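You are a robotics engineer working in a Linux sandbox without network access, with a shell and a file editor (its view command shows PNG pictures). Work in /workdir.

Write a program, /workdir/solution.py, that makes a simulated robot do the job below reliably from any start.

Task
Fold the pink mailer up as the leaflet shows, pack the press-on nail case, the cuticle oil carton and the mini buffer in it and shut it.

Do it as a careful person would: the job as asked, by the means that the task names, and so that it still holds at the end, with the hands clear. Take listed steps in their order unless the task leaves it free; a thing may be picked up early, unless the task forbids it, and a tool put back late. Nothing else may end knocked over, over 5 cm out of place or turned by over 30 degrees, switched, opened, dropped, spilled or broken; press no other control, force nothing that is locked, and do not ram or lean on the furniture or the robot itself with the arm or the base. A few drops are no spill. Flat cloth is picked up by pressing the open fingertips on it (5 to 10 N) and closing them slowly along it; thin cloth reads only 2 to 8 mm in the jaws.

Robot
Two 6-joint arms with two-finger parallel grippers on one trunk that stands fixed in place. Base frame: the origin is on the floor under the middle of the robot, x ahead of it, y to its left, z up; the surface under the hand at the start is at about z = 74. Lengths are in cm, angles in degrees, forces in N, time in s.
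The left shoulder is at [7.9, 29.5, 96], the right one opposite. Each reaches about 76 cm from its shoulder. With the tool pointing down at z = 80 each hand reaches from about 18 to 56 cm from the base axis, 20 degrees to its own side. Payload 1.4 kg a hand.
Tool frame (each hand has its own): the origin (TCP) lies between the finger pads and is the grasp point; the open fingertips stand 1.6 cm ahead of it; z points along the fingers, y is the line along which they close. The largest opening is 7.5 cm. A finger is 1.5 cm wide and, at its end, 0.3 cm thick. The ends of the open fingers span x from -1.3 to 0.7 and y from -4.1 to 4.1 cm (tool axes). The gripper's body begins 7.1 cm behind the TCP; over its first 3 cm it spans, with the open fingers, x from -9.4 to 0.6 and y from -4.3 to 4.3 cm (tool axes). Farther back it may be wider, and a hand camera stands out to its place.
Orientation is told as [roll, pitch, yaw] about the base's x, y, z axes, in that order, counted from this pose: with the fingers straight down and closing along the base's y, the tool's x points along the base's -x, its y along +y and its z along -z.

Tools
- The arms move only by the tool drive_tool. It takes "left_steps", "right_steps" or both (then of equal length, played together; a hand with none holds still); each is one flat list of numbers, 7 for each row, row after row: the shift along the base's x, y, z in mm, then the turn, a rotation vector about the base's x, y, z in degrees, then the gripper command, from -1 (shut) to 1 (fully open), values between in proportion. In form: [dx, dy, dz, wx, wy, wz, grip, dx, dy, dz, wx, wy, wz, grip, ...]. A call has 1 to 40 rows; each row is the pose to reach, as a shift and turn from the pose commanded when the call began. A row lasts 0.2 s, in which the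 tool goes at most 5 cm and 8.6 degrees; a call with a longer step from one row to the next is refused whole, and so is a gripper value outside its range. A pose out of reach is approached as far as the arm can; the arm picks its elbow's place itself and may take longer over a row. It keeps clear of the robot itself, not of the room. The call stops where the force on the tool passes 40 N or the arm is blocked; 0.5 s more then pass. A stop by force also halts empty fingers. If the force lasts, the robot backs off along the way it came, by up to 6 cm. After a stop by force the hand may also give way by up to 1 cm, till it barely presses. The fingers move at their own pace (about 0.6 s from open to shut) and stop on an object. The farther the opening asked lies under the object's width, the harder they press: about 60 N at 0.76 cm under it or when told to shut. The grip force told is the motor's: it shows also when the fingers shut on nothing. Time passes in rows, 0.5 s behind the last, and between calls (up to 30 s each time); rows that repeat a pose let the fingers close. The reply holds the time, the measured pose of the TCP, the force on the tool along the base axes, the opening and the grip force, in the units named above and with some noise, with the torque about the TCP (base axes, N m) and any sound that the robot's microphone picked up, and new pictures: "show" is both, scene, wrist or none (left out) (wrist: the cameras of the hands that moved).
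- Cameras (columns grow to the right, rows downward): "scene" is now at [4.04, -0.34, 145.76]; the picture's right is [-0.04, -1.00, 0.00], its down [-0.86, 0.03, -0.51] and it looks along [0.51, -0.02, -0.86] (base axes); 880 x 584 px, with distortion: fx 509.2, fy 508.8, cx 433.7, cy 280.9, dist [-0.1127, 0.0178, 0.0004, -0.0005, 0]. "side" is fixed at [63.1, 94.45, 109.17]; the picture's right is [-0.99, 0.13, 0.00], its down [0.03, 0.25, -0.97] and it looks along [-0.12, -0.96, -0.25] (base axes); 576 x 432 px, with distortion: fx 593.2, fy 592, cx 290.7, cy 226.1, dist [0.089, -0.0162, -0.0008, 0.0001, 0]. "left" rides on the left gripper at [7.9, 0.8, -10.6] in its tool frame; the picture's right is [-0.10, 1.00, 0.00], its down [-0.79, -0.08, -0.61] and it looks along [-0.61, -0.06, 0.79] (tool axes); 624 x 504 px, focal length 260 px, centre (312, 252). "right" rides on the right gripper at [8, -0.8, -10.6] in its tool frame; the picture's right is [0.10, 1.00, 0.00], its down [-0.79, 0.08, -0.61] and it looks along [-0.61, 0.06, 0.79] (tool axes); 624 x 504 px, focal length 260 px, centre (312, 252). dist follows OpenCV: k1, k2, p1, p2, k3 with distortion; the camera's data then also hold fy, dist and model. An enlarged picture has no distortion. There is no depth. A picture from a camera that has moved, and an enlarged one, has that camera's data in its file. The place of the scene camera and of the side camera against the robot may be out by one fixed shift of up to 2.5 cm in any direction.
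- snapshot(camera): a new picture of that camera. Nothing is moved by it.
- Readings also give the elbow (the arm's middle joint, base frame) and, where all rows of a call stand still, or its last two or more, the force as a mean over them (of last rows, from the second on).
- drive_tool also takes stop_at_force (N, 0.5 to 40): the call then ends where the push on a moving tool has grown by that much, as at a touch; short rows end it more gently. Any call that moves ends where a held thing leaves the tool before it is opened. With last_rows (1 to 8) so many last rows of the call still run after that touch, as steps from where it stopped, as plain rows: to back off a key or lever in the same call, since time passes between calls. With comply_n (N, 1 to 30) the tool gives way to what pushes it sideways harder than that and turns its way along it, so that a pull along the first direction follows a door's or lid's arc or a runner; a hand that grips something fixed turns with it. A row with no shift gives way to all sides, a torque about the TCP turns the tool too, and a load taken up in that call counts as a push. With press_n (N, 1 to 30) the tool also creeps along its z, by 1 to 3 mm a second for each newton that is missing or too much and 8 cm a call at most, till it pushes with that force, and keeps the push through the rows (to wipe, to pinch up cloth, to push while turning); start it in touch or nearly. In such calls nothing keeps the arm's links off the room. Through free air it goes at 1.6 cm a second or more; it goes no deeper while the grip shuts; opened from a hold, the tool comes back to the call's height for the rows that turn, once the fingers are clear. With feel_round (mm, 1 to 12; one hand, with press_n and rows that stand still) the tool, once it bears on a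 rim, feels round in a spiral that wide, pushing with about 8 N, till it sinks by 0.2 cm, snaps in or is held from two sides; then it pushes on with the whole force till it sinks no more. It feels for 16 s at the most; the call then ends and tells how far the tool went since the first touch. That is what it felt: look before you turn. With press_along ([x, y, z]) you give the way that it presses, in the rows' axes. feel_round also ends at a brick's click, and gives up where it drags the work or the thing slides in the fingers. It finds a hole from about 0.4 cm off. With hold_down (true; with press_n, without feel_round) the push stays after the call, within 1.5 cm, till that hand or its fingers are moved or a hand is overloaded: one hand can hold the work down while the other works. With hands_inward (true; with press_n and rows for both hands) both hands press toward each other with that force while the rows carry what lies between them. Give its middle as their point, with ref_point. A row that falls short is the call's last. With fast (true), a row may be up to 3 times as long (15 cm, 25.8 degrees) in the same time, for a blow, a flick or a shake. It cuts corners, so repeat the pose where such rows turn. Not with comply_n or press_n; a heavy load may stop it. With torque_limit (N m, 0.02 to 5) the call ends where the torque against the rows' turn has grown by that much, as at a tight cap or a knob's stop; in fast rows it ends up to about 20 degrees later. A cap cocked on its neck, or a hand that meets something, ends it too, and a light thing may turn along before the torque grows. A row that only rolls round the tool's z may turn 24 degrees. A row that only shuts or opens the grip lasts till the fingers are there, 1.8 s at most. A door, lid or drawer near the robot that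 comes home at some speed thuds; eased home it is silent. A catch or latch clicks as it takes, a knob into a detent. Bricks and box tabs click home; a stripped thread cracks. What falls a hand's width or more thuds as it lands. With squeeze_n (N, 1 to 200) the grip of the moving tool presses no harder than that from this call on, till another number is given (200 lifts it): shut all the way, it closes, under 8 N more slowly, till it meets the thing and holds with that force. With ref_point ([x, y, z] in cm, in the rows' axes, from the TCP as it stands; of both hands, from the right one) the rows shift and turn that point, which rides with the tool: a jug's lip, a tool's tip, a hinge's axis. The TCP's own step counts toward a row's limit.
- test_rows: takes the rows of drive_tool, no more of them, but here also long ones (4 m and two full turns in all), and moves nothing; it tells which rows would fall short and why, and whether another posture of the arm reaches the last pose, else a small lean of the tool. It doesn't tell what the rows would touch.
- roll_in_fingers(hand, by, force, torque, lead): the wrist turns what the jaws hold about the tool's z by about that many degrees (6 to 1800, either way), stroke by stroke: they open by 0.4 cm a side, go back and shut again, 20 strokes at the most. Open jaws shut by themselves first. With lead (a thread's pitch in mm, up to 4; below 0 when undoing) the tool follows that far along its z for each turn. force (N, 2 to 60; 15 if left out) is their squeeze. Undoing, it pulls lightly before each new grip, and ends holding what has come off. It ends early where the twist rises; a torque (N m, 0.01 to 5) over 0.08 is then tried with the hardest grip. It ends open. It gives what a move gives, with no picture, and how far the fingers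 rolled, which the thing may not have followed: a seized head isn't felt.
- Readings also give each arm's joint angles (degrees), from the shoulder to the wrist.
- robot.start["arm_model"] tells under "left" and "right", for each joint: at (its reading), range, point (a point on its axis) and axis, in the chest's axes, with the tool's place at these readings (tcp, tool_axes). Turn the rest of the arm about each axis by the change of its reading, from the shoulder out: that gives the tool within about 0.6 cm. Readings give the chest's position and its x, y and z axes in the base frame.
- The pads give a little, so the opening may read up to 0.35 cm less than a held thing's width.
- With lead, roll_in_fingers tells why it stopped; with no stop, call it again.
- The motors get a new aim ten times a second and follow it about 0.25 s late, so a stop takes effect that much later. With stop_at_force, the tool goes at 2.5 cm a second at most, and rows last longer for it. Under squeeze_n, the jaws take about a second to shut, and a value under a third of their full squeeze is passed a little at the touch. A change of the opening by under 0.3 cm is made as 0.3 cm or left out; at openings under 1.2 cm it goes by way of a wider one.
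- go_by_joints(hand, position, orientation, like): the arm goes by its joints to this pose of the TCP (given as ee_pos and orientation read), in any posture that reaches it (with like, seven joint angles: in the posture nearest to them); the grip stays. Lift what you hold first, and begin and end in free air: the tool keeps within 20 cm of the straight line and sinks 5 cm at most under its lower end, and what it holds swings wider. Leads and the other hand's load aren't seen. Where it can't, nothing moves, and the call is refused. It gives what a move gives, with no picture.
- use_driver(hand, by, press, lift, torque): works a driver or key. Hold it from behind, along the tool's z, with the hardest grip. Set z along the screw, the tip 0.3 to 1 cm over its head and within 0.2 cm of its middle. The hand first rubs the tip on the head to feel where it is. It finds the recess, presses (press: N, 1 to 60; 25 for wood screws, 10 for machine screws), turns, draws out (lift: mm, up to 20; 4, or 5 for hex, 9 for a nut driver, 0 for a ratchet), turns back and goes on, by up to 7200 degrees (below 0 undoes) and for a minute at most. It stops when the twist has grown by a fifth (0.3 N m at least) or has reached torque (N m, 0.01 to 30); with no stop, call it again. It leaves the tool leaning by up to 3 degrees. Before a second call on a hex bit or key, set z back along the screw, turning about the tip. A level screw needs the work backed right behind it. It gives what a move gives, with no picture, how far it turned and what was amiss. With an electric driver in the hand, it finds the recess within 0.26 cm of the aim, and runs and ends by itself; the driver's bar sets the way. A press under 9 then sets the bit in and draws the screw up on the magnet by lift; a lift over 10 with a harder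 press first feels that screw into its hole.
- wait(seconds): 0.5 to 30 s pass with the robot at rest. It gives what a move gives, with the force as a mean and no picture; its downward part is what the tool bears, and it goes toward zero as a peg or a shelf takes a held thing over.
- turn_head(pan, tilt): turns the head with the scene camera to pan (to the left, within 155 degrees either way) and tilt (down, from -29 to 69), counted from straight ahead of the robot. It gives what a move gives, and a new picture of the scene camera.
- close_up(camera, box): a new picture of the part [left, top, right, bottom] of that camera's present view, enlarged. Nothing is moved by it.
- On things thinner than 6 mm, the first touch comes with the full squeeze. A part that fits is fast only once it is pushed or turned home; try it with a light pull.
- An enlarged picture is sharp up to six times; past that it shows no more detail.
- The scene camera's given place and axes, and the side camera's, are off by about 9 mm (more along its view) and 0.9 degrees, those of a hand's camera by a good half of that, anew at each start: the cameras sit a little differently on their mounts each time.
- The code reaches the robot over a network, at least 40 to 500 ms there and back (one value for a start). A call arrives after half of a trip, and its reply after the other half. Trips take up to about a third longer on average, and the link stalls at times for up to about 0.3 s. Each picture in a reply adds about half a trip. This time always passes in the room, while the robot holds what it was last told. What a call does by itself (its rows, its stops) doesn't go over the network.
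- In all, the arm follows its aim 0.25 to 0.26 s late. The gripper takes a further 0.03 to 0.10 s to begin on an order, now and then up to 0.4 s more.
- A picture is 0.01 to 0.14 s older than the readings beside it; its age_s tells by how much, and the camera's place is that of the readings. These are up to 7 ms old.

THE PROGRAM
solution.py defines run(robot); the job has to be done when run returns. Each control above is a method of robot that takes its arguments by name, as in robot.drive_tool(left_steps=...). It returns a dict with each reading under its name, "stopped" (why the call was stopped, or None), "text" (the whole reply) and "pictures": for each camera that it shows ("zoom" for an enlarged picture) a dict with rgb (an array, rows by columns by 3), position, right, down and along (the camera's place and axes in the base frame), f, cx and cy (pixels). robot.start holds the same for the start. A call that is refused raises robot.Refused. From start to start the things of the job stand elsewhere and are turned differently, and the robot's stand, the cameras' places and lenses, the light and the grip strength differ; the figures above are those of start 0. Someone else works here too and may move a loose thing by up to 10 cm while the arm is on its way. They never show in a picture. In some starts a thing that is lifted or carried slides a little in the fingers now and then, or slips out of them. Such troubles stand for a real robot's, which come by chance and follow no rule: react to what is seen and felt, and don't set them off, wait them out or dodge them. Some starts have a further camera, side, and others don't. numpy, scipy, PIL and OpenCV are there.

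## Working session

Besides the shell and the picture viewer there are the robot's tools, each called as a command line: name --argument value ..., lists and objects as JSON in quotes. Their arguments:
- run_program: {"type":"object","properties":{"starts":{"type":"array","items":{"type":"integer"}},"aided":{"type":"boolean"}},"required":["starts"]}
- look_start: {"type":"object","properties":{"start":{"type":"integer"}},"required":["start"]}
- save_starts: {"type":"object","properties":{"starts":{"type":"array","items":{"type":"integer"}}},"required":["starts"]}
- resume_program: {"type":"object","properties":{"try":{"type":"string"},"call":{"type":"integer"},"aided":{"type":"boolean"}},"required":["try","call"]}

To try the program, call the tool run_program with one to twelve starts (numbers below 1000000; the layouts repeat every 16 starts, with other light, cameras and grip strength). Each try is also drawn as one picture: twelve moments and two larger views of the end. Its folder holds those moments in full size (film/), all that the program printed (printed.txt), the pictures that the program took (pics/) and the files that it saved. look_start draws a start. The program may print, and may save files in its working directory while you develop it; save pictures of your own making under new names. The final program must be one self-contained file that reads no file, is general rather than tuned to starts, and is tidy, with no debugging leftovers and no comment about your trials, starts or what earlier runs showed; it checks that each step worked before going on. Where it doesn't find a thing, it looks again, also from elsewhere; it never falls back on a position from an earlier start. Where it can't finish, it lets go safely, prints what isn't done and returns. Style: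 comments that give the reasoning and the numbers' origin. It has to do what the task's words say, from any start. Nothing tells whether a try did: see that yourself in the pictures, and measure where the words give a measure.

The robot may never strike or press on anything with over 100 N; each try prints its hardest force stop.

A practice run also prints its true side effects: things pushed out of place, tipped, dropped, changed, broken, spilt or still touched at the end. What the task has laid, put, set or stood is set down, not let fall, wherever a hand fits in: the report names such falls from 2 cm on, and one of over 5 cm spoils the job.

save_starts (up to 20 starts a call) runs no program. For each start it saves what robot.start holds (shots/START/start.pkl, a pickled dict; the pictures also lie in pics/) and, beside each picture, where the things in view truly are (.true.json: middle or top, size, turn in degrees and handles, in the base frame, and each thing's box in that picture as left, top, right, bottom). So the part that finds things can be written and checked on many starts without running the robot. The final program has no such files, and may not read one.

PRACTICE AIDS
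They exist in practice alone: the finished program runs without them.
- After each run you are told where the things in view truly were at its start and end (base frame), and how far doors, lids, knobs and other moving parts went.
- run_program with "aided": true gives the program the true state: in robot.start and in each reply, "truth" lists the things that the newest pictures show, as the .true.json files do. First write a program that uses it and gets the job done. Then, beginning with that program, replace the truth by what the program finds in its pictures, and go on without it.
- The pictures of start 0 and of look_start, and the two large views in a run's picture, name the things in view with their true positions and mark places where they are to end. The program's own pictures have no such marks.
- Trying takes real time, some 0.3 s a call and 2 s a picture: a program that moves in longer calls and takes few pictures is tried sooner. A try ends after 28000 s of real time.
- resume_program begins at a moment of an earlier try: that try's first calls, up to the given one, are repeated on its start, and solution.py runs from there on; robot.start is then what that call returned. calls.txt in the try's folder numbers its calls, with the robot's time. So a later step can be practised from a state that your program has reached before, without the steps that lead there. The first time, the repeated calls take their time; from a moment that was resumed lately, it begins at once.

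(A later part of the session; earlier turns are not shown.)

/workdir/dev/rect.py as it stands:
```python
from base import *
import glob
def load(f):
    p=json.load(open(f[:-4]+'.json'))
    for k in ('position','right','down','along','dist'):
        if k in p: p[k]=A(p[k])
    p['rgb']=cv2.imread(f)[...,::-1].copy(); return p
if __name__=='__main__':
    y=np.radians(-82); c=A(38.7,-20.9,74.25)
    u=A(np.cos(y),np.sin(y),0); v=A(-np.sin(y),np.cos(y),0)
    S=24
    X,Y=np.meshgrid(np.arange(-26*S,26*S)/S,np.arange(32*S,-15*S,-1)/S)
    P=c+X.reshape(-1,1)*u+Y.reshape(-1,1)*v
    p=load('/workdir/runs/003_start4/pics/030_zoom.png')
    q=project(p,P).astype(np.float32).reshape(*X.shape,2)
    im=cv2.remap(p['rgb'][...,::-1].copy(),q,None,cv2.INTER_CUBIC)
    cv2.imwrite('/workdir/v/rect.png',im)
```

```bash
cd /workdir/dev; cat see.py prim.py
```

```text
NAMES = list(PANELS)
SLOTS = [[(s * u, t * v) for u, v in ((8.9, 2.0), (9.35, 2.0), (9.35, 4.4), (8.9, 4.4))] for s in (1, -1) for t in (1, -1)]
def _samples(pitch=0.7):
    """Points along the blank's cut edges and creases: panel, place, direction, and whether it is a crease."""
    rows = []
    def line(k, a, b, crease):
        a, b = A(a), A(b); n = max(1, round(np.linalg.norm(b - a) / pitch))
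        rows.extend((k, *(a + (b - a) * (i + .5) / n), *unit(b - a), crease) for i in range(n))
    for k, (name, (parent, o, d, P)) in enumerate(PANELS.items()):
        for a, b in zip(P, P[1:] + P[:1]):
            mid = (A(a) + A(b)) / 2
            if any(q == name and abs((A(a) - o2) @ d2) + abs((A(b) - o2) @ d2) < .02 for q, o2, d2, _ in PANELS.values()): continue
            line(k, a, b, parent is not None and abs((mid - o) @ d) < .01)
    return A(rows)
SAMPLES = _samples()
def _below(name): return {name}.union(*[_below(n) for n, p in PANELS.items() if p[0] == name])
BELOW = {n: np.isin(SAMPLES[:, 0], [NAMES.index(m) for m in _below(n)]) for n in NAMES}
def _sides(P):
    P = A(P); E = np.roll(P, -1, 0) - P; N = np.c_[-E[:, 1], E[:, 0]] / np.linalg.norm(E, axis=1)[:, None]
    N *= np.sign(((P.mean(0) - P) * N).sum(1))[:, None]; return N.T, (P * N).sum(1)
SIDES = {n: _sides(p[3]) for n, p in PANELS.items()}
def card_depth(M, eye, X, rim=0.0):
    """Where the rays from eye through X first meet card, as a share of the way to X (inf: nowhere)."""
    first = np.full(len(X), np.inf)
    for n in NAMES:
        R, t = M.frame(n); e = (eye - t) @ R; D = (X - eye) @ R
        k = (np.sign(e[2]) * CARD / 2 - e[2]) / (D[:, 2] + 1e-9); N, c = SIDES[n]
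        hit = (k > 0) & ((e[:2] + k[:, None] * D[:, :2]) @ N - c > -rim).all(1)
        first = np.where(hit, np.minimum(first, k), first)
    return first
class View:
    """A picture made ready for fitting; turn and shift correct its camera's place."""
    def __init__(s, pic, pivot=None, arms=()):
        s.cam = {k: v for k, v in pic.items() if k != 'rgb'}; s.rgb = pic['rgb']
        s.eye = A(pic['position']); s.axes = A([pic['right'], pic['down'], pic['along']]).T
        s.pivot = s.eye if pivot is None else A(pivot); s.turn = np.eye(3); s.shift = np.zeros(3)
        lg = np.log(cv2.GaussianBlur(s.rgb.astype(np.float32), (0, 0), 0.9) + 12)
        s.pink = lg[..., 0] + lg[..., 2] - 2 * lg[..., 1]; s.light = lg.mean(2); s.red = lg[..., 0]
        s.blind = np.zeros(s.pink.shape, np.float32)
        for X in arms:
            X = X[(X - s.eye) @ pic['along'] > 0.35 * np.linalg.norm(X - s.eye, axis=1)]
            if len(X) > 2: cv2.fillConvexPoly(s.blind, cv2.convexHull(np.int32(np.clip(project(pic, X), -5000, 5000))), 1)
        s.blind = cv2.dilate(s.blind, np.ones((11, 11)))
    def true(s, p): return s.pivot + s.turn @ (p - s.pivot) + s.shift
    def camera(s):
        Q = s.turn @ s.axes
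        return {**s.cam, 'position': s.true(s.eye), 'right': Q[:, 0], 'down': Q[:, 1], 'along': Q[:, 2]}
    def edges(s, M):
        """The model's edges in sight: index, place, pixel, normal in the picture (off the card), on the outline or not."""
        cam = s.camera(); eye = cam['position']; X = np.zeros((len(SAMPLES), 3)); T = X.copy()
        for k, n in enumerate(NAMES):
            R, t = M.frame(n); i = SAMPLES[:, 0] == k
            X[i] = t + SAMPLES[i, 1:3] @ R[:, :2].T + R[:, 2] * np.sign((eye - t) @ R[:, 2]) * CARD / 2
            T[i] = SAMPLES[i, 3:5] @ R[:, :2].T
        D = X - eye; dist = np.linalg.norm(D, axis=1)
        i = np.flatnonzero(D @ cam['along'] > 0.45 * dist); px = project(cam, X[i]); H, W = s.pink.shape
        ok = (px > 4).all(1) & (px < (W - 5, H - 5)).all(1); i, px = i[ok], px[ok]
        side = np.cross(D[i], T[i]); side /= np.linalg.norm(side, axis=1)[:, None] + 1e-9
        k = card_depth(M, eye, np.r_[X[i], X[i] + side * .45, X[i] - side * .45]).reshape(3, -1)
        ok = (k[0] > 1 - 0.35 / dist[i]) & (np.isfinite(k[1]) | np.isfinite(k[2]))
        side *= np.where(np.isfinite(k[2]), 1, -1)[:, None]; rim = np.isinf(k[1:]).any(0)
        t = project(cam, X[i] + T[i] * .1) - px; N = np.c_[-t[:, 1], t[:, 0]] / (np.linalg.norm(t, axis=1)[:, None] + 1e-9)
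        N *= np.sign(((project(cam, X[i] + side * .1) - px) * N).sum(1))[:, None]
        return i[ok], X[i][ok], px[ok], N[ok], rim[ok]
    def evidence(s, X, px, N, rim, reach, step):
        """How much like the expected edge the picture looks (0 to 1) at each offset along the normals."""
        k = max(2, round(0.25 * s.cam['f'] / np.median(np.linalg.norm(X - s.eye, axis=1)) / step))
        off = np.arange(-reach - k, reach + k + 1) * step; T = N[:, ::-1] * (-1, 1)
        def grab(im, slide=(-1, 0, 1), edge=cv2.BORDER_REPLICATE):
            return sum(cv2.remap(im, (px[:, None] + N[:, None] * off[:, None] + T[:, None] * a * k * step * .7).astype(np.float32), None,
                                 cv2.INTER_LINEAR, borderMode=edge, borderValue=1) for a in slide) / len(slide)
        pink, light, blind = grab(s.pink), grab(s.light), grab(s.blind, (0,), cv2.BORDER_CONSTANT)[:, k:-k]
        fall = pink[:, k - k // 2:-k - k // 2] - pink[:, k + k // 2:len(off) - k + k // 2]
        a, b, c = light[:, :-2 * k], light[:, k:-k], light[:, 2 * k:]
        line = np.maximum(np.abs(light[:, k - 1:-k - 1] - light[:, k + 1:len(off) - k + 1]) / .08, ((a + c) / 2 - b) / .04)
        line = line * (np.abs(pink[:, :-2 * k] - pink[:, 2 * k:]) < .25)
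        L = np.where(rim[:, None], np.maximum(fall, 0) / .12, np.maximum(line, 0) * .5) ** 2
        L = L / (1 + L) * np.where(rim, 1, .6)[:, None]
        return L * (blind < .01) + 0.1 * (blind >= .01)
def fit(view, M, spread, rounds=(2.5, 1.0, 0.4), rng=np.random.default_rng(0)):
    """Fit camera, blank and creases to a picture. spread: how unsure each is ('turn' deg, 'shift' cm, 'place' cm, 'yaw' deg, crease deg)."""
    free = [n for n in NAMES if n in spread]
    sd = A([spread.get('turn', 1e-3)] * 3 + [spread.get('shift', 1e-3)] * 3 + [spread.get('place', 1e-3)] * 2 + [spread.get('yaw', 1e-3)] + [spread[n] for n in free])
    total = np.zeros(len(sd)); rad = np.pi / 180
    for reach in rounds:
        i, X, px, N, rim = view.edges(M)
        if len(i) < 12: return M, 0.0, sd
        cam = view.camera(); depth = np.median((X - cam['position']) @ cam['along']); step = max(0.6, 0.06 * cam['f'] / depth)
        n = int(reach * cam['f'] / depth / step) + 2; L = view.evidence(X, px, N, rim, n, step)
        G = np.stack([((project(cam, X + e * .05) - px) * N).sum(1) / .05 for e in np.eye(3)], 1) / step
        J = [-np.cross(X - view.true(view.pivot), G) * rad, -G, G[:, :2], np.cross(X - M.c, G)[:, 2:] * rad]
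        for name in free:
            (R, t), (_, o, d, _) = M.frame(name), PANELS[name]
            J.append((np.cross(X - t - R @ A(*o, 0), G) @ R @ A(d[1], -d[0], 0) * rad * BELOW[name][i])[:, None])
        J = np.hstack(J) * sd; z0 = total / sd; z = np.zeros(len(sd)); off = np.arange(-n, n + 1); rows = np.arange(len(i))
        if reach > 1.5:
            # Search widely first, narrowing round the best guesses.
            mean, cov = z.copy(), np.eye(len(sd))
            for blur in (6, 5, 4, 3, 2.5, 2):
                B = np.pad(cv2.GaussianBlur(cv2.dilate(L.astype(np.float32), np.ones((1, int(blur) * 2 - 1))), (31, 1), blur / 1.5), ((0, 0), (1, 1)), constant_values=.1)
                Z = rng.multivariate_normal(mean, cov, 1500)
                score = B[rows, np.clip(np.rint(Z @ J.T) + n + 1, 0, 2 * n + 2).astype(int)].sum(1) - 1.5 * ((Z + z0) ** 2).sum(1)
                top = Z[np.argsort(-score)[:60]]; mean, cov = top.mean(0), np.cov(top.T) * 1.3 + 1e-4 * np.eye(len(sd))
            z = mean
        for width in np.geomspace(min(6, n / 2.5), 1.5, 8):
            K = np.exp(-.5 * ((off - (J @ z)[:, None]) / width) ** 2); W = K * L ** 2; w = W.sum(1)
            aim = (W * off).sum(1) / (w + 1e-9); w = w / (w + 0.05 * K.sum(1) + 1e-9) / (4 * max(width, 2) ** 2)
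            Hs = J.T @ (J * w[:, None]) + np.eye(len(sd)); z = np.linalg.solve(Hs, J.T @ (w * aim) - z0)
        d = z * sd; total += d
        view.turn = Rot.from_rotvec(d[:3] * rad).as_matrix() @ view.turn; view.shift = view.shift + d[3:6]
        M = Mailer(M.c[:2] + d[6:8], M.yaw + d[8], **{**M.ang, **{m: M.ang.get(m, 0) + a for m, a in zip(free, d[9:])}})
    got = L[rows, np.clip(np.rint(J @ z) + n, 0, 2 * n).astype(int)]; seen = np.abs(got - .1) > 1e-6
    return M, float((got[rim & seen] > .4).mean()) if (rim & seen).any() else 0.0, np.sqrt(np.diag(np.linalg.inv(Hs))) * sd

def hand_hulls(p, R, op, pad=0.0):
    """Fingers, body and wrist of a hand as point sets whose convex hulls cover them."""
    plate = [(0.6, 1.6, .3), (-0.6, 1.6, .3), (0.6, -1.2, .9), (-5.8, -3.7, 1.6), (-9.5, -5.2, 2.4), (-9.5, -6.2, 2.6), (0.6, -6.2, 2.6)]
    parts = [[(x, s * (op / 2 + t), z) for x, z, w in plate for t in (0, w)] for s in (-1, 1)]
    parts += [list(product((-9.8, 0.6), (-5, 5), (-5.8, -9))), list(product((-7.6, -1.2), (-3.2, 3.2), (-9, -20)))]
    return [p + (A(P)[:, None] + pad * np.r_[np.eye(3), -np.eye(3)]).reshape(-1, 3) @ R.T for P in parts]
def arm_hulls(h, p, R, op, pad=1.0):
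    S, E, J, W = ik(h, p, R)[2]; ball = A(list(product((-1, 0, 1), repeat=3)))[np.arange(27) != 13]; ball /= np.linalg.norm(ball, axis=1)[:, None]
    cam = p + R @ A(8.5, 0, -12)
    links = [(S, E, 5.5), (E, J, 6.0), (J, W, 7.0), (cam, cam, 2.3), (cam, p + R @ A(-2, 0, -12.4), .8)]
    return hand_hulls(p, R, op, pad) + [np.r_[a + ball * (r + pad), b + ball * (r + pad)] for a, b, r in links]
def mount_error(pic, p, R, op):
    """Shift of a hand's camera (tool axes) that puts the fingertips where the picture shows them; None if they are not clear."""
    tips = p + A([(0.6, s * (op / 2 + .15), 1.6) for s in (-1, 1)]) @ R.T; found = []
    red = cv2.GaussianBlur(pic['rgb'][..., 0].astype(np.float32), (0, 0), 0.7)
    for x, y in np.int32(project(pic, tips)):
        win = red[y - 30:y + 45, x - 30:x + 30]; ground, finger = np.median(win[:8]), np.percentile(win, 5)
        if ground < 1.7 * finger + 10: return None
        n, lab = cv2.connectedComponents(cv2.morphologyEx((win < .55 * finger + .45 * ground).astype(np.uint8), cv2.MORPH_OPEN, np.ones((3, 3))))
        ys, xs = np.nonzero(lab == 1 + np.argmax(np.bincount(lab[-1], minlength=n + 1)[1:]))
        if len(ys) < 100 or ys.min() < 3 or (ys <= ys.min() + 3).sum() > 45: return None
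        found.append((x - 30 + xs[ys <= ys.min() + 2].mean(), y - 30 + ys.min() - .5))
    r = least_squares(lambda d: (project({**pic, 'position': pic['position'] + R @ d}, tips) - found).ravel(), np.zeros(3), diff_step=None)
    return r.x if np.abs(r.fun).max() < 2.5 and np.linalg.norm(r.x) < 2 else None
SHORT={'fw':'front','bw':'back','lfe':'fearL','rfe':'fearR','lbe':'bearL','rbe':'bearR','low':'outerL','row':'outerR','lwt':'topL','rwt':'topR','liw':'innerL','riw':'innerR','l':'lid','llw':'wingL','rlw':'wingR','tf':'tuck'}
def true(g):
    m=g.T['pink mailer']
    a={SHORT[''.join(w[0] for w in n.split()[2:])]:t['now'] for n,t in g.T.items() if 'now' in t and n.startswith('pink mailer')}
    return Mailer(m['centre'],m['yaw'],**a)
def tip(g,h):
    p,R=g.pose(h); return p+R[:,2]*1.6
def rep(g,tag,hs=('right',)):
    M=true(g); m=g.T['pink mailer']
    ang={k:round(v) for k,v in M.ang.items()}; old=getattr(g,'old',{}); g.old={**old,**{k:v for k,v in ang.items() if abs(v-old.get(k,0))>1}}
    print(g.mark(),tag,M.c[:2],M.yaw,m['tilt'] or '',' '.join(f'{k}={v}' for k,v in ang.items() if abs(v-old.get(k,0))>1),*[f"{h[0]}{M.local(tip(g,h)).round(1)} o{g.r[h+'_opening']} F{(g.force(h)@M.R).round()}" for h in hs])
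    return M
def og(o): return float(np.clip(o/3.75-1,-1,1))
OTHER={'left':'right','right':'left'}
def room(g,h,p,R,op,M):
    S=hand_spheres(h,p,R,op); o=OTHER[h]; O=hand_spheres(o,*g.pose(o),g.r[o+'_opening'])
    d=[(S[:,2]-S[:,3]).min()-TABLE,plate_gap(S),(np.linalg.norm(S[:,None,:3]-O[:,:3],axis=2)-S[:,3:]-O[:,3]).min()-1]
    return min(d+[(M.gap(n,S[:,:3])-S[:,3]).min() for n in PANELS])
def travel(g,h,p,R,op,M,**kw):
    """to a pose through free air"""
    p0,Ra=g.cmd[h]; o=max(op,g.r[h+'_opening']); best=None
    for rise in (0,3,6,10,14,18,24):
      for back in ((0,) if rise==0 else (0,1)):
        top=min(p0[2],p[2])+rise
        def lifted(p,R):
            q=p-back*R[:,2]*min(rise,5); return A(q[0],q[1],max(q[2],top))
        a,b=lifted(p0,Ra),lifted(p,R); (qa,ma,_),(qb,mb,_)=ik(h,a,Ra),ik(h,b,R)
        n=int(max(np.abs(qb-qa).max()/6,np.linalg.norm(b-a)/3))+1
        path=[(p0+(a-p0)*k,Ra) for k in (.5,1)]+[fk(h,qa+(qb-qa)*k/n) for k in range(1,n)]+[(b+(p-b)*k,R) for k in (0,.5)]
        if min(ma,mb)<1 and rise: continue
        c=min(room(g,h,*w,o,M) for w in path)
        if best is None or c>best[0]+0.3: best=c,path
      if best[0]>1.5: break
    if best[0]<0.5: print('travel clearance',round(best[0],1))
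    return g.move({h:[(*w,og(op)) for w in best[1]]+[(p,R,og(op))]},step=3.5,turn=8,**kw)
def settle(g,h,p,R,tol=0.15,n=3):
    for i in range(n):
        q,Q=g.pose(h); e=p-q; w=rv(R@Q.T)
        if np.linalg.norm(e)<tol and np.linalg.norm(w)<1.5: break
        g.go(h,g.cmd[h][0]+e,Rot.from_rotvec(np.radians(w)*0.7).as_matrix()@g.cmd[h][1])
def hold(g,h,M,u,v,R,op=7.5,F=20):
    p=low_for(M.at(u,v,CARD),R,op)
    travel(g,h,p+UP*1.5,R,op,M,squeeze_n=200); settle(g,h,p+UP*0.8,R,0.3,1)
    bear(g,h,F)
def leave(g,h,M,d=6):
    p,R=g.pose(h); g.go(h,p-R[:,2]*d*0.5+UP*d*0.5,R)
def park(g,h,M):
    travel(g,h,A(14,58 if h=='left' else -58,103),rot(UP,45 if h=='left' else -45)@R0,7.5,M)
def bear(g,h,F=25):
    """press both fingertips down; the wrist gives way till they share the load"""
    for i in range(4):
        R=g.pose(h)[1]; g.go(h,hold=11,press_n=F,press_along=[0,0,-1],comply_n=3)
        if i and np.linalg.norm(rv(g.pose(h)[1]@R.T))<0.7: break
    g.cmd[h]=g.pose(h)
def unload(g,h,grip=None,up=6):
    g.go(h,g.cmd[h][0]+UP*up,None,grip,step=1.5); g.cmd[h]=g.pose(h)
def draw(V,M,name):
    im=V.rgb[...,::-1].copy(); im[V.blind>0]//=2
    i,X,px,N,rim=V.edges(M)
    for p,r in zip(px,rim): cv2.circle(im,tuple(np.int32(p*16)),16,(0,140,0) if r else (200,0,0),-1,cv2.LINE_AA,4)
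    cv2.imwrite(name+'.jpg',im)
def hand_view(g,h):
    pic=g.snap(h); p,R=g.raw(h); op=g.r[h+'_opening']
    if op>6 and len(g.mounts[h])<7:
        d=mount_error(pic,p,R,op)
        if d is not None: g.mounts[h].append(d)
    d=np.median(g.mounts[h],0) if g.mounts[h] else np.zeros(3); q,Q=g.pose(h); T=Q@R.T
    pic={**pic,'position':q+T@(pic['position']+R@d-p),**{k:T@pic[k] for k in ('right','down','along')}}
    o=OTHER[h]
    return View(pic,q,hand_hulls(q,Q,op)+arm_hulls(o,*g.pose(o),g.r[o+'_opening']))
def look(g,h,M,**spread):
    V=hand_view(g,h); M2,q,sd=fit(V,M,{'turn':2.5,'shift':.6,**spread}); draw(V,M2,f'fit{g.robot.n:03d}')
    g.correct(h,V.shift,V.turn)
    if spread: print(f'  look {h[0]} q={q:.2f} fix',M.R.T@g.fix[h][0],(M.R.T@rv(g.fix[h][1])).round(1),{k:round(M2.ang[k]) for k in spread if k in PANELS} or '')
    return M2
def lift_edge(g,h,M,edge,out,R,deg=45,sq=14,F=28,gap=0.5,pics=False):
    """edge: point on the table under the panel's edge; out: outward direction; R: level tool, closing along out"""
    s=np.sign(R[:,1]@out); ax=np.cross(out,UP); R=rot(ax,-2.3)@R
    p=edge+out*gap-R@A(0,s*3.75,1.6)+UP*0.6*abs(R[2,0])
    travel(g,h,p+UP*5,R,7.5,M,squeeze_n=200); look(g,h,M)
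    g.go(h,p+UP*1.3,R); settle(g,h,p+UP*0.8,R,0.15,2); look(g,h,M); settle(g,h,p+UP*0.6,R,0.15,1)
    bear(g,h,F); look(g,h,M); p,R=g.pose(h); got=(p+R@A(0,s*3.75,1.6)-edge)@out
    print('  gap',got.round(2),'z',[(p+R@A(0,k*3.9,1.6))[2].round(2) for k in (s,-s)])
    g.go(h,None,None,og(7.5-max(got,0)-0.5),squeeze_n=sq,hold=3,show='wrist' if pics else 'none'); log=[g.r[h+'_opening']]
    p0,Ra=g.cmd[h]; c=p0+Ra@A(0,-s*(g.r[h+'_opening']/2+.15),1.6)
    for part in np.split(np.arange(3,deg+1,3),3):
        g.move({h:[(c+rot(ax,a)@(p0-c),rot(ax,a)@Ra,og(log[0]-0.8)) for a in part]},show='wrist' if pics else 'none'); log+=[g.r[h+'_opening'],round(g.force(h)[2])]
    rep(g,f'rolled {log}',())
    unload(g,h,1,8)
def grip_pose(M,name,pt,beta,flip):
    """tool in the panel's plane, tips at pt, coming from beyond the free edge and turned by beta along the crease"""
    Q,t=M.frame(name); d=A(*PANELS[name][2],0); e=np.cross(UP,d); b=np.radians(beta)
    R=frame(-Q@(d*np.cos(b)+e*np.sin(b)),Q@(e*np.cos(b)-d*np.sin(b))*flip)
    return tcp_for(M.on(name,*pt),R),R
```

```bash
cd /workdir/dev; cat fl.py e7.py base.py top.py; cat ../shots/12/pics/000_scene.true.json | head -c 5000
```

```text
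def fitness(h,path):
    """how far the worst pose of the path is from joint limits (8 deg = 1), the robot's body and the table (cm)"""
    worst=9
    for p,R,op in path:
        m=ik(h,p,R)[1]/8
        if m<0: return m-1
        S=hand_spheres(h,p,R,op)[4:]; worst=min(worst,m,plate_gap(S),(S[:,2]-S[:,3]).min()-TABLE+1)
    return worst
def pad(R,out,op): return A(0,np.sign(R[:,1]@out)*op/2,1.6)
def flip(g,h,M,edge,out,L,R,op,push=3.3,deg=85):
    """the outer fingertip slides along the table against the edge and carries it up"""
    loc=pad(R,out,op)
    def say(tag):
        p,Q=g.pose(h); q=p+Q@loc-edge
        rep(g,f'  {tag} gap {q@out:.2f} z {q[2]:.2f} lean {np.degrees(np.arcsin(-Q[:,2]@out)):.1f} F {g.force(h)@out:.0f} {g.force(h)[2]:.0f}',())
    p=edge+out*1.0-R@loc+UP*0.6*abs(R[2,0])
    travel(g,h,p+UP*4,R,7.5,M,squeeze_n=200); look(g,h,M)
    g.go(h,p+UP*1.3,R,og(op)); look(g,h,M); settle(g,h,p+UP*0.8,R,0.2,1)
    g.go(h,hold=7,press_n=4,press_along=[0,0,-1]); g.cmd[h]=g.pose(h)
    g.go(h,g.cmd[h][0]-out*(1+push),step=0.5,hold=2,press_n=4,press_along=[0,0,-1],show='scene'); say('pushed')
    p0,Ra=g.cmd[h]
    g.move({h:[(p0+out*((L-push)*(np.cos(a)-1)-.7*np.sin(a))+UP*(1.2+(L-1.2)*np.sin(a)+.7*np.cos(a)),Ra) for a in np.radians(np.linspace(0,deg,9))]},show='scene'); say('up')
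    g.cmd[h]=(g.cmd[h][0],Ra); g.go(h,g.cmd[h][0]+out*1+UP*4,show='scene')
    return rep(g,'  rest',())
def sweep_pose(hinge,out,n,L,a,R,op,d):
    """the outer finger's pad bears on a panel that stands at the angle a"""
    e=out*np.cos(np.radians(a))+n*np.sin(np.radians(a)); m=n*np.cos(np.radians(a))-out*np.sin(np.radians(a))
    ax=np.cross(out,n); f=-R[:,2]; f=unit(f-ax*(f@ax))
    tip=hinge+e*L-m*CARD/2-d*(f if f@m>0 else e)
    return tip-R@pad(R,out,op)
def sweep(g,h,M,name,hinge,out,n,L,a0,a1,R,op,d=1.6):
    P=lambda a: sweep_pose(hinge,out,n,L,a,R,op,d)
    p=P(a0)+out*1.5; low=TABLE+.5+0.6*abs(R[2,0])-(R@pad(R,out,op))[2]; p[2]=max(p[2],low)
    travel(g,h,p+n*4,R,op,M); look(g,h,M); g.go(h,p,R)
    arc=np.linspace(a0,a1,int((a1-a0)/10)+2)
    g.move({h:[(P(a),R) for a in arc]},show='scene'); rep(g,'  swept',(h,))
    settle(g,h,P(a1),R,0.15,2); g.snap('scene'); rep(g,'  settled',(h,))
    back=.62*(a1-14)
    g.move({h:[(P(a),R) for a in np.linspace(a1,back-15,6)]+[(P(back-15)+out*.5+n*4,R)]},show='scene')
    return rep(g,'  rest',())
def probe(g,h,M,name,edge,out,R,op,push,rows=3):
    loc=pad(R,out,op); line=[name]
    def say(tag):
        p,Q=g.pose(h); q=p+Q@loc-edge; M=true(g)
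        line.append(f'{tag}:{q@out:.2f},{q[2]-0.6*abs(Q[2,0]):.2f} F{g.force(h)@out:.0f},{g.force(h)[2]:.0f} w{M.ang[name]:.0f}')
    p=edge+out*1.0-R@loc+UP*0.6*abs(R[2,0])
    travel(g,h,p+UP*4,R,7.5,M,squeeze_n=200); look(g,h,M)
    g.go(h,p+UP*1.3,R,og(op)); look(g,h,M); settle(g,h,p+UP*0.8,R,0.2,1)
    g.go(h,hold=7,press_n=4,press_along=[0,0,-1]); g.cmd[h]=g.pose(h)
    g.go(h,g.cmd[h][0]-out*(1+push),step=0.5,hold=2,press_n=4,press_along=[0,0,-1],show='scene'); say('in')
    z=g.pose(h)[0][2]
    for i in range(6):
        g.go(h,g.cmd[h][0]+UP*(.6 if i else 1.2),step=.6,show='scene')
        if g.pose(h)[0][2]>z+.25: break
    say(i); p=g.cmd[h][0]
    g.move({h:[(p+UP*4*k-out*1.2*k*k,None) for k in np.linspace(0,1,rows+1)[1:]]},show='scene'); say('up')
    g.go(h,g.cmd[h][0]+out*5); g.go(h,g.cmd[h][0]+UP*4,show='scene'); say('rest')
    print(' | '.join(line),true(g).yaw)
def run(robot):
    g=Rig(robot); g.snap('scene'); M=rep(g,'start',()); h='right'
    for name,u,v,o,lean in (('wingR',14,18.6,(1,0),25),('innerR',22.85,0,(1,0),0),('bearR',14.95,8.3,(1,0),0),('fearR',14.95,-8.3,(1,0),0),('front',5,-12.2,(0,-1),0)):
        M=true(g); out=M.dir(*o); ax=np.cross(UP,out)
        probe(g,h,M,name,M.at(u,v),out,rot(ax,15)@tool(-ax,lean,-ax if o[0] else ax),4.5,4)
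import numpy as np, cv2, json, pickle
from itertools import product
from scipy.optimize import least_squares
from scipy.spatial.transform import Rotation as Rot, Slerp
np.set_printoptions(precision=2, suppress=True, linewidth=200)
R0 = np.diag([-1.0, 1.0, -1.0])
def A(*a): return np.array(a[0] if len(a)==1 else a, float)
def unit(v): v=A(v); return v/np.linalg.norm(v)
def rot(axis, deg): return Rot.from_rotvec(unit(axis)*np.radians(deg)).as_matrix()
def rv(R): return np.degrees(Rot.from_matrix(R).as_rotvec())
def ori(o): return Rot.from_euler('xyz', o, degrees=True).as_matrix() @ R0
def to_ori(R): return Rot.from_matrix(R @ R0).as_euler('xyz', degrees=True)
def frame(z, x):
    z=unit(z); x=A(x); x=unit(x-z*(x@z)); return np.c_[x, np.cross(z,x), z]
def project(pic, P):
    P=np.atleast_2d(P)-pic['position']
    z=P@pic['along']; x=P@pic['right']/z; y=P@pic['down']/z
    if 'dist' in pic:
        k1,k2,p1,p2,k3=pic['dist']; r=x*x+y*y; g=1+k1*r+k2*r*r+k3*r**3
        x,y=x*g+2*p1*x*y+p2*(r+2*x*x), y*g+p1*(r+2*y*y)+2*p2*x*y
    return np.c_[pic['f']*x+pic['cx'], pic.get('fy',pic['f'])*y+pic['cy']]
def extra(r):
    return ' / '.join(l for l in r['text'].split('\n') if not l.startswith(('t:','left_','right_','chest','head pan','left joints allow','right joints allow','picture','truth','stops so far')) and l.strip())
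RESUME=None
class Counter:
    def __init__(s,robot,n=0): s._r=robot; s.n=n; s.start=robot.start; s.Refused=robot.Refused
    def __getattr__(s,k):
        f=getattr(s._r,k)
        def call(**kw):
            s.n+=1; return f(**kw)
        return call
class Rig:
    def __init__(s, robot, cmd=None):
        s.robot=Counter(robot); s.r=robot.start; s.T={}; s.log={}; s.fix={h:(np.zeros(3),np.eye(3)) for h in ('left','right')}; s.mounts={'left':[],'right':[]}
        if RESUME:
            st=pickle.loads(RESUME); s.robot.n=st['n']; s.cmd=st['cmd']; s.grip=st['grip']; s.r=st['r']; s.T=st['T']; s.fix=st.get('fix',s.fix); s.mounts=st.get('mounts',s.mounts); s.pics={}; s.take(robot.start); return
        s.cmd=cmd or {h:s.pose(h) for h in ('left','right')}
        s.grip={h:float(np.clip(s.r[h+'_opening']/3.75-1,-1,1)) for h in ('left','right')}
        s.pics=dict(s.r.get('pictures',{})); s.take(s.r)
    def take(s, r):
        if 'left_ee_pos' in r: s.r=r
        s.pics.update(r.get('pictures',{}))
        s.seen=[t['name'] for t in r.get('truth',[])]
        for t in r.get('truth',[]): s.T[t['name']]=t
        return r
    def mark(s,tag=''):
        s.log[s.robot.n]=dict(n=s.robot.n,cmd=dict(s.cmd),grip=dict(s.grip),r={k:v for k,v in s.r.items() if k.startswith(('left','right','t')) and k not in('text','truth')},T=dict(s.T),fix=dict(s.fix),mounts={h:list(v) for h,v in s.mounts.items()})
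        pickle.dump(s.log,open('state.pkl','wb'))
        return s.robot.n
    def raw(s,h): return A(s.r[h+'_ee_pos']), ori(s.r[h+'_orientation'])
    def pose(s,h):
        p,R=s.raw(h); return p+s.fix[h][0], s.fix[h][1]@R
    def correct(s,h,shift,turn):
        s.fix[h]=(s.fix[h][0]+shift,turn@s.fix[h][1]); s.cmd[h]=(s.cmd[h][0]+shift,turn@s.cmd[h][1])
    def force(s,h): return A(s.r[h+'_ft_force'])
    def move(s, paths, step=2.5, turn=7.0, hold=0, **kw):
        """paths: hand -> list of (p,R,grip), same length for both"""
        hs=list(paths); n=len(paths[hs[0]]); rows={h:[] for h in hs}
        last={h:(*s.cmd[h], s.grip[h]) for h in hs}
        for i in range(n):
            k=1
            tg={}
            for h in hs:
                w=paths[h][i]; p=last[h][0] if w[0] is None else A(w[0]); R=last[h][1] if w[1] is None else w[1]
                g=w[2] if len(w)>2 and w[2] is not None else last[h][2]
                tg[h]=(p,R,g)
                k=max(k,int(np.ceil(np.linalg.norm(p-last[h][0])/step)), int(np.ceil(np.linalg.norm(rv(R@last[h][1].T))/turn)))
            for h in hs:
                p0,Ra,g0=last[h]; p,R,g=tg[h]; w=np.radians(rv(R@Ra.T))
                for j in range(1,k+1): rows[h].append((p0+(p-p0)*j/k, Rot.from_rotvec(w*j/k).as_matrix()@Ra, g))
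                last[h]=tg[h]
        for h in hs: rows[h]+= [rows[h][-1]]*hold
        N=len(rows[hs[0]])
        for a in range(0,N,40):
            args={}
            for h in hs:
                p0,Ra=s.cmd[h]
                args[h+'_steps']=[float(v) for p,R,g in rows[h][a:a+40] for v in (*((p-p0)*10),*rv(R@Ra.T),g)]
            k2=dict(kw)
            if a+40<N: k2.pop('show',None)
            r=s.take(s.robot.drive_tool(**args,**k2))
            for h in hs:
                p,R,g=rows[h][a:a+40][-1]; s.cmd[h]=(p,R); s.grip[h]=g
            ex=extra(r)
            if ex: print('   >>',ex)
            if r['stopped'] or 'short by' in ex or 'approached' in ex:
                r['short']=True
                if r['stopped']: print('STOPPED',r['stopped'])
                for h in hs: s.cmd[h]=s.pose(h)
                return r
        return r
    def go(s,h,p=None,R=None,g=None,**kw): return s.move({h:[(p,R,g)]},**kw)
    def press(s,h,force,step=0.4,n=15,d=(0,0,-1)):
        d=unit(d)
        for i in range(n):
            f=-s.force(h)@d
            if f>force-1 and i: return True
            s.go(h,s.cmd[h][0]+d*min(step,max(0.15,(force-f)/15)))
        return False
    def zoom(s,cam,P,half):
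        c=project(s.pics[cam],A(P))[0]; H,W=s.pics[cam]['rgb'].shape[:2]
        hh=half*H/W
        x=np.clip(c[0],half,W-half); y=np.clip(c[1],hh,H-hh)
        return s.take(s.robot.close_up(camera=cam,box=[int(x-half),int(y-hh),int(x+half),int(y+hh)]))['pictures']['zoom']
    def snap(s,cam): return s.take(s.robot.snapshot(camera=cam))['pictures'][cam]
    def say(s,tag,hs=('left','right')):
        out=f"{tag} t={s.r['t']}"
        for h in hs:
            p,R=s.pose(h); out+=f" | {h[0]} p={p} dp={p-s.cmd[h][0]} dr={rv(R@s.cmd[h][1].T).round(1)} F={s.force(h)} o={s.r[h+'_opening']}"
        print(out)
    def angles(s):
        return {''.join(w[0] for w in n.split()[2:]):t['now'] for n,t in s.T.items() if 'now' in t and n in s.seen}
from rect import *
tiles=[]
S=3
X,Y=np.meshgrid(np.arange(95*S,-10*S,-1)/S,np.arange(50*S,-80*S,-1)/S,indexing='ij')
P=np.c_[X.ravel(),Y.ravel(),np.full(X.size,74.)]
for s in range(16):
    d=glob.glob(f'/workdir/runs/0[12][90]_start{s}/pics/002_scene.png'); d=[x for x in d if '/019_' in x or '/020_' in x][0]
    out=np.zeros((*X.shape,3),np.uint8)
    for f in (d.replace('002_','003_'),d):
        p=load(f); q=project(p,P).astype(np.float32).reshape(*X.shape,2)
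        Pc=P-p['position']; ok=(np.hypot(Pc@p['right'],Pc@p['down'])<1.3*(Pc@p['along'])).reshape(X.shape)
        im=cv2.remap(p['rgb'][...,::-1].copy(),q,None,cv2.INTER_AREA)
        m=(im.sum(2)>0)&ok; out[m]=im[m]
    for x in range(0,100,20): out[(95-x)*S,::4]=255
    for y in range(-60,60,20): out[::4,(50-y)*S]=255
    cv2.putText(out,str(s),(5,25),0,0.9,(0,255,255),2)
    tiles.append(out)
cv2.imwrite('/workdir/v/m.png',np.vstack([np.hstack(tiles[i:i+4]) for i in range(0,16,4)]))
{"time_s": 0.0, "things": [{"name": "pink mailer", "centre": [37.9, -7.5, 74.1], "size": [19.6, 11.8, 0.3], "yaw": -111.0, "tilt": 0, "foot_top_z": [74.0, 74.3], "box": [405, 279, 541, 379]}, {"name": "press-on nail case", "centre": [72.3, 16.5, 75.2], "size": [8.5, 5.2, 1.6], "yaw": -54.0, "tilt": 0, "foot_top_z": [74.4, 76.0], "box": [308, 148, 359, 189]}, {"name": "pink mailer inside", "top": [38.2, -7.6, 74.3], "size": [15.2, 9.1], "yaw": -111.0}, {"name": "cuticle oil carton", "centre": [66.5, 12.3, 75.2], "size": [11.0, 1.8, 1.7], "yaw": -54.0, "tilt": 0, "foot_top_z": [74.4, 76.1], "box": [326, 171, 381, 210]}, {"name": "mini buffer", "centre": [61.9, 9.1, 75.2], "size": [7.5, 2.4, 1.6], "yaw": -54.0, "tilt": 0, "foot_top_z": [74.4, 76.0], "box": [351, 193, 392, 225]}, {"name": "pink mailer front wall", "centre": [29.5, -4.2, 74.1], "moves": "turns", "axis": [0.36, 0.93, 0.0], "pivot": [32.4, -5.3, 74.1], "now": 0.0, "shut_open": [90.0, 0.0], "box": [392, 341, 526, 417]}, {"name": "pink mailer right front ear", "centre": [25.2, -15.5, 74.1], "handles": [[24.8, -17.6, 74.1]], "moves": "turns", "axis": [-0.93, 0.36, 0.0], "pivot": [25.9, -13.0, 74.1], "now": -0.0, "shut_open": [90.0, 0.0], "box": [516, 378, 560, 420]}, {"name": "pink mailer right outer wall", "centre": [33.2, -19.6,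 74.1], "moves": "turns", "axis": [-0.93, 0.36, 0.0], "pivot": [34.3, -16.6, 74.1], "now": -0.0, "shut_open": [90.0, 0.0], "box": [527, 316, 583, 391]}, {"name": "pink mailer right wall top", "centre": [31.9, -22.8, 74.1], "moves": "turns", "axis": [-0.93, 0.36, 0.0], "pivot": [32.0, -22.5, 74.1], "now": 0.0, "shut_open": [90.0, 0.0], "box": [569, 323, 585, 389]}, {"name": "pink mailer left front ear", "centre": [33.9, 7.1, 74.1], "handles": [[35.1, 8.9, 74.1]], "moves": "turns", "axis": [0.93, -0.36, 0.0], "pivot": [32.8, 4.7, 74.1], "now": -0.0, "shut_open": [90.0, 0.0], "box": [364, 335, 407, 377]}, {"name": "pink mailer left inner wall", "centre": [45.1, 11.1, 74.1], "handles": [[45.9, 13.3, 74.1]], "moves": "turns", "axis": [0.93, -0.36, 0.0], "pivot": [44.0, 8.2, 74.1], "now": 0.0, "shut_open": [90.0, 0.0], "box": [330, 263, 388, 328]}, {"name": "pink mailer back wall", "centre": [46.3, -10.7, 74.1], "moves": "turns", "axis": [-0.36, -0.93, 0.0], "pivot": [43.4, -9.6, 74.1], "now": -0.0, "shut_open": [90.0, 0.0], "box": [430, 250, 542, 311]}, {"name": "pink mailer left wall top", "centre": [43.8, 7.9, 74.1], "moves": "turns", "axis": [0.93, -0.36, 0.0], "pivot": [43.7, 7.6, 74.1], "now": 0.0, "shut_open": [90.0, 0.0], "box": [364, 270, 392, 329]}, {"name": "pink mailer right back ear", "centre": [41.8, -22.0, 74.1], "handles": [[40.7, -23.8, 74.1]], "moves": "turns", "axis": [-0.93, 0.36, 0.0], "pivot": [42.9, -19.6, 74.1], "now": 0.0, "shut_open": [90.0, 0.0], "box": [542, 286, 580, 318]}, {"name": "pink mailer right inner wall", "centre": [30.7, -26.0, 74.1], "handles": [[29.8, -28.2, 74.1]], "moves": "turns", "axis": [-0.93, 0.36, 0.0], "pivot": [31.8, -23.1, 74.1], "now": 0.0, "shut_open": [90.0, 0.0], "box": [572, 325, 623, 400]}, {"name": "pink mailer left outer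 wall", "centre": [42.6, 4.7, 74.1], "moves": "turns", "axis": [0.93, -0.36, 0.0], "pivot": [41.4, 1.7, 74.1], "now": -0.0, "shut_open": [90.0, 0.0], "box": [367, 269, 429, 342]}]}
```

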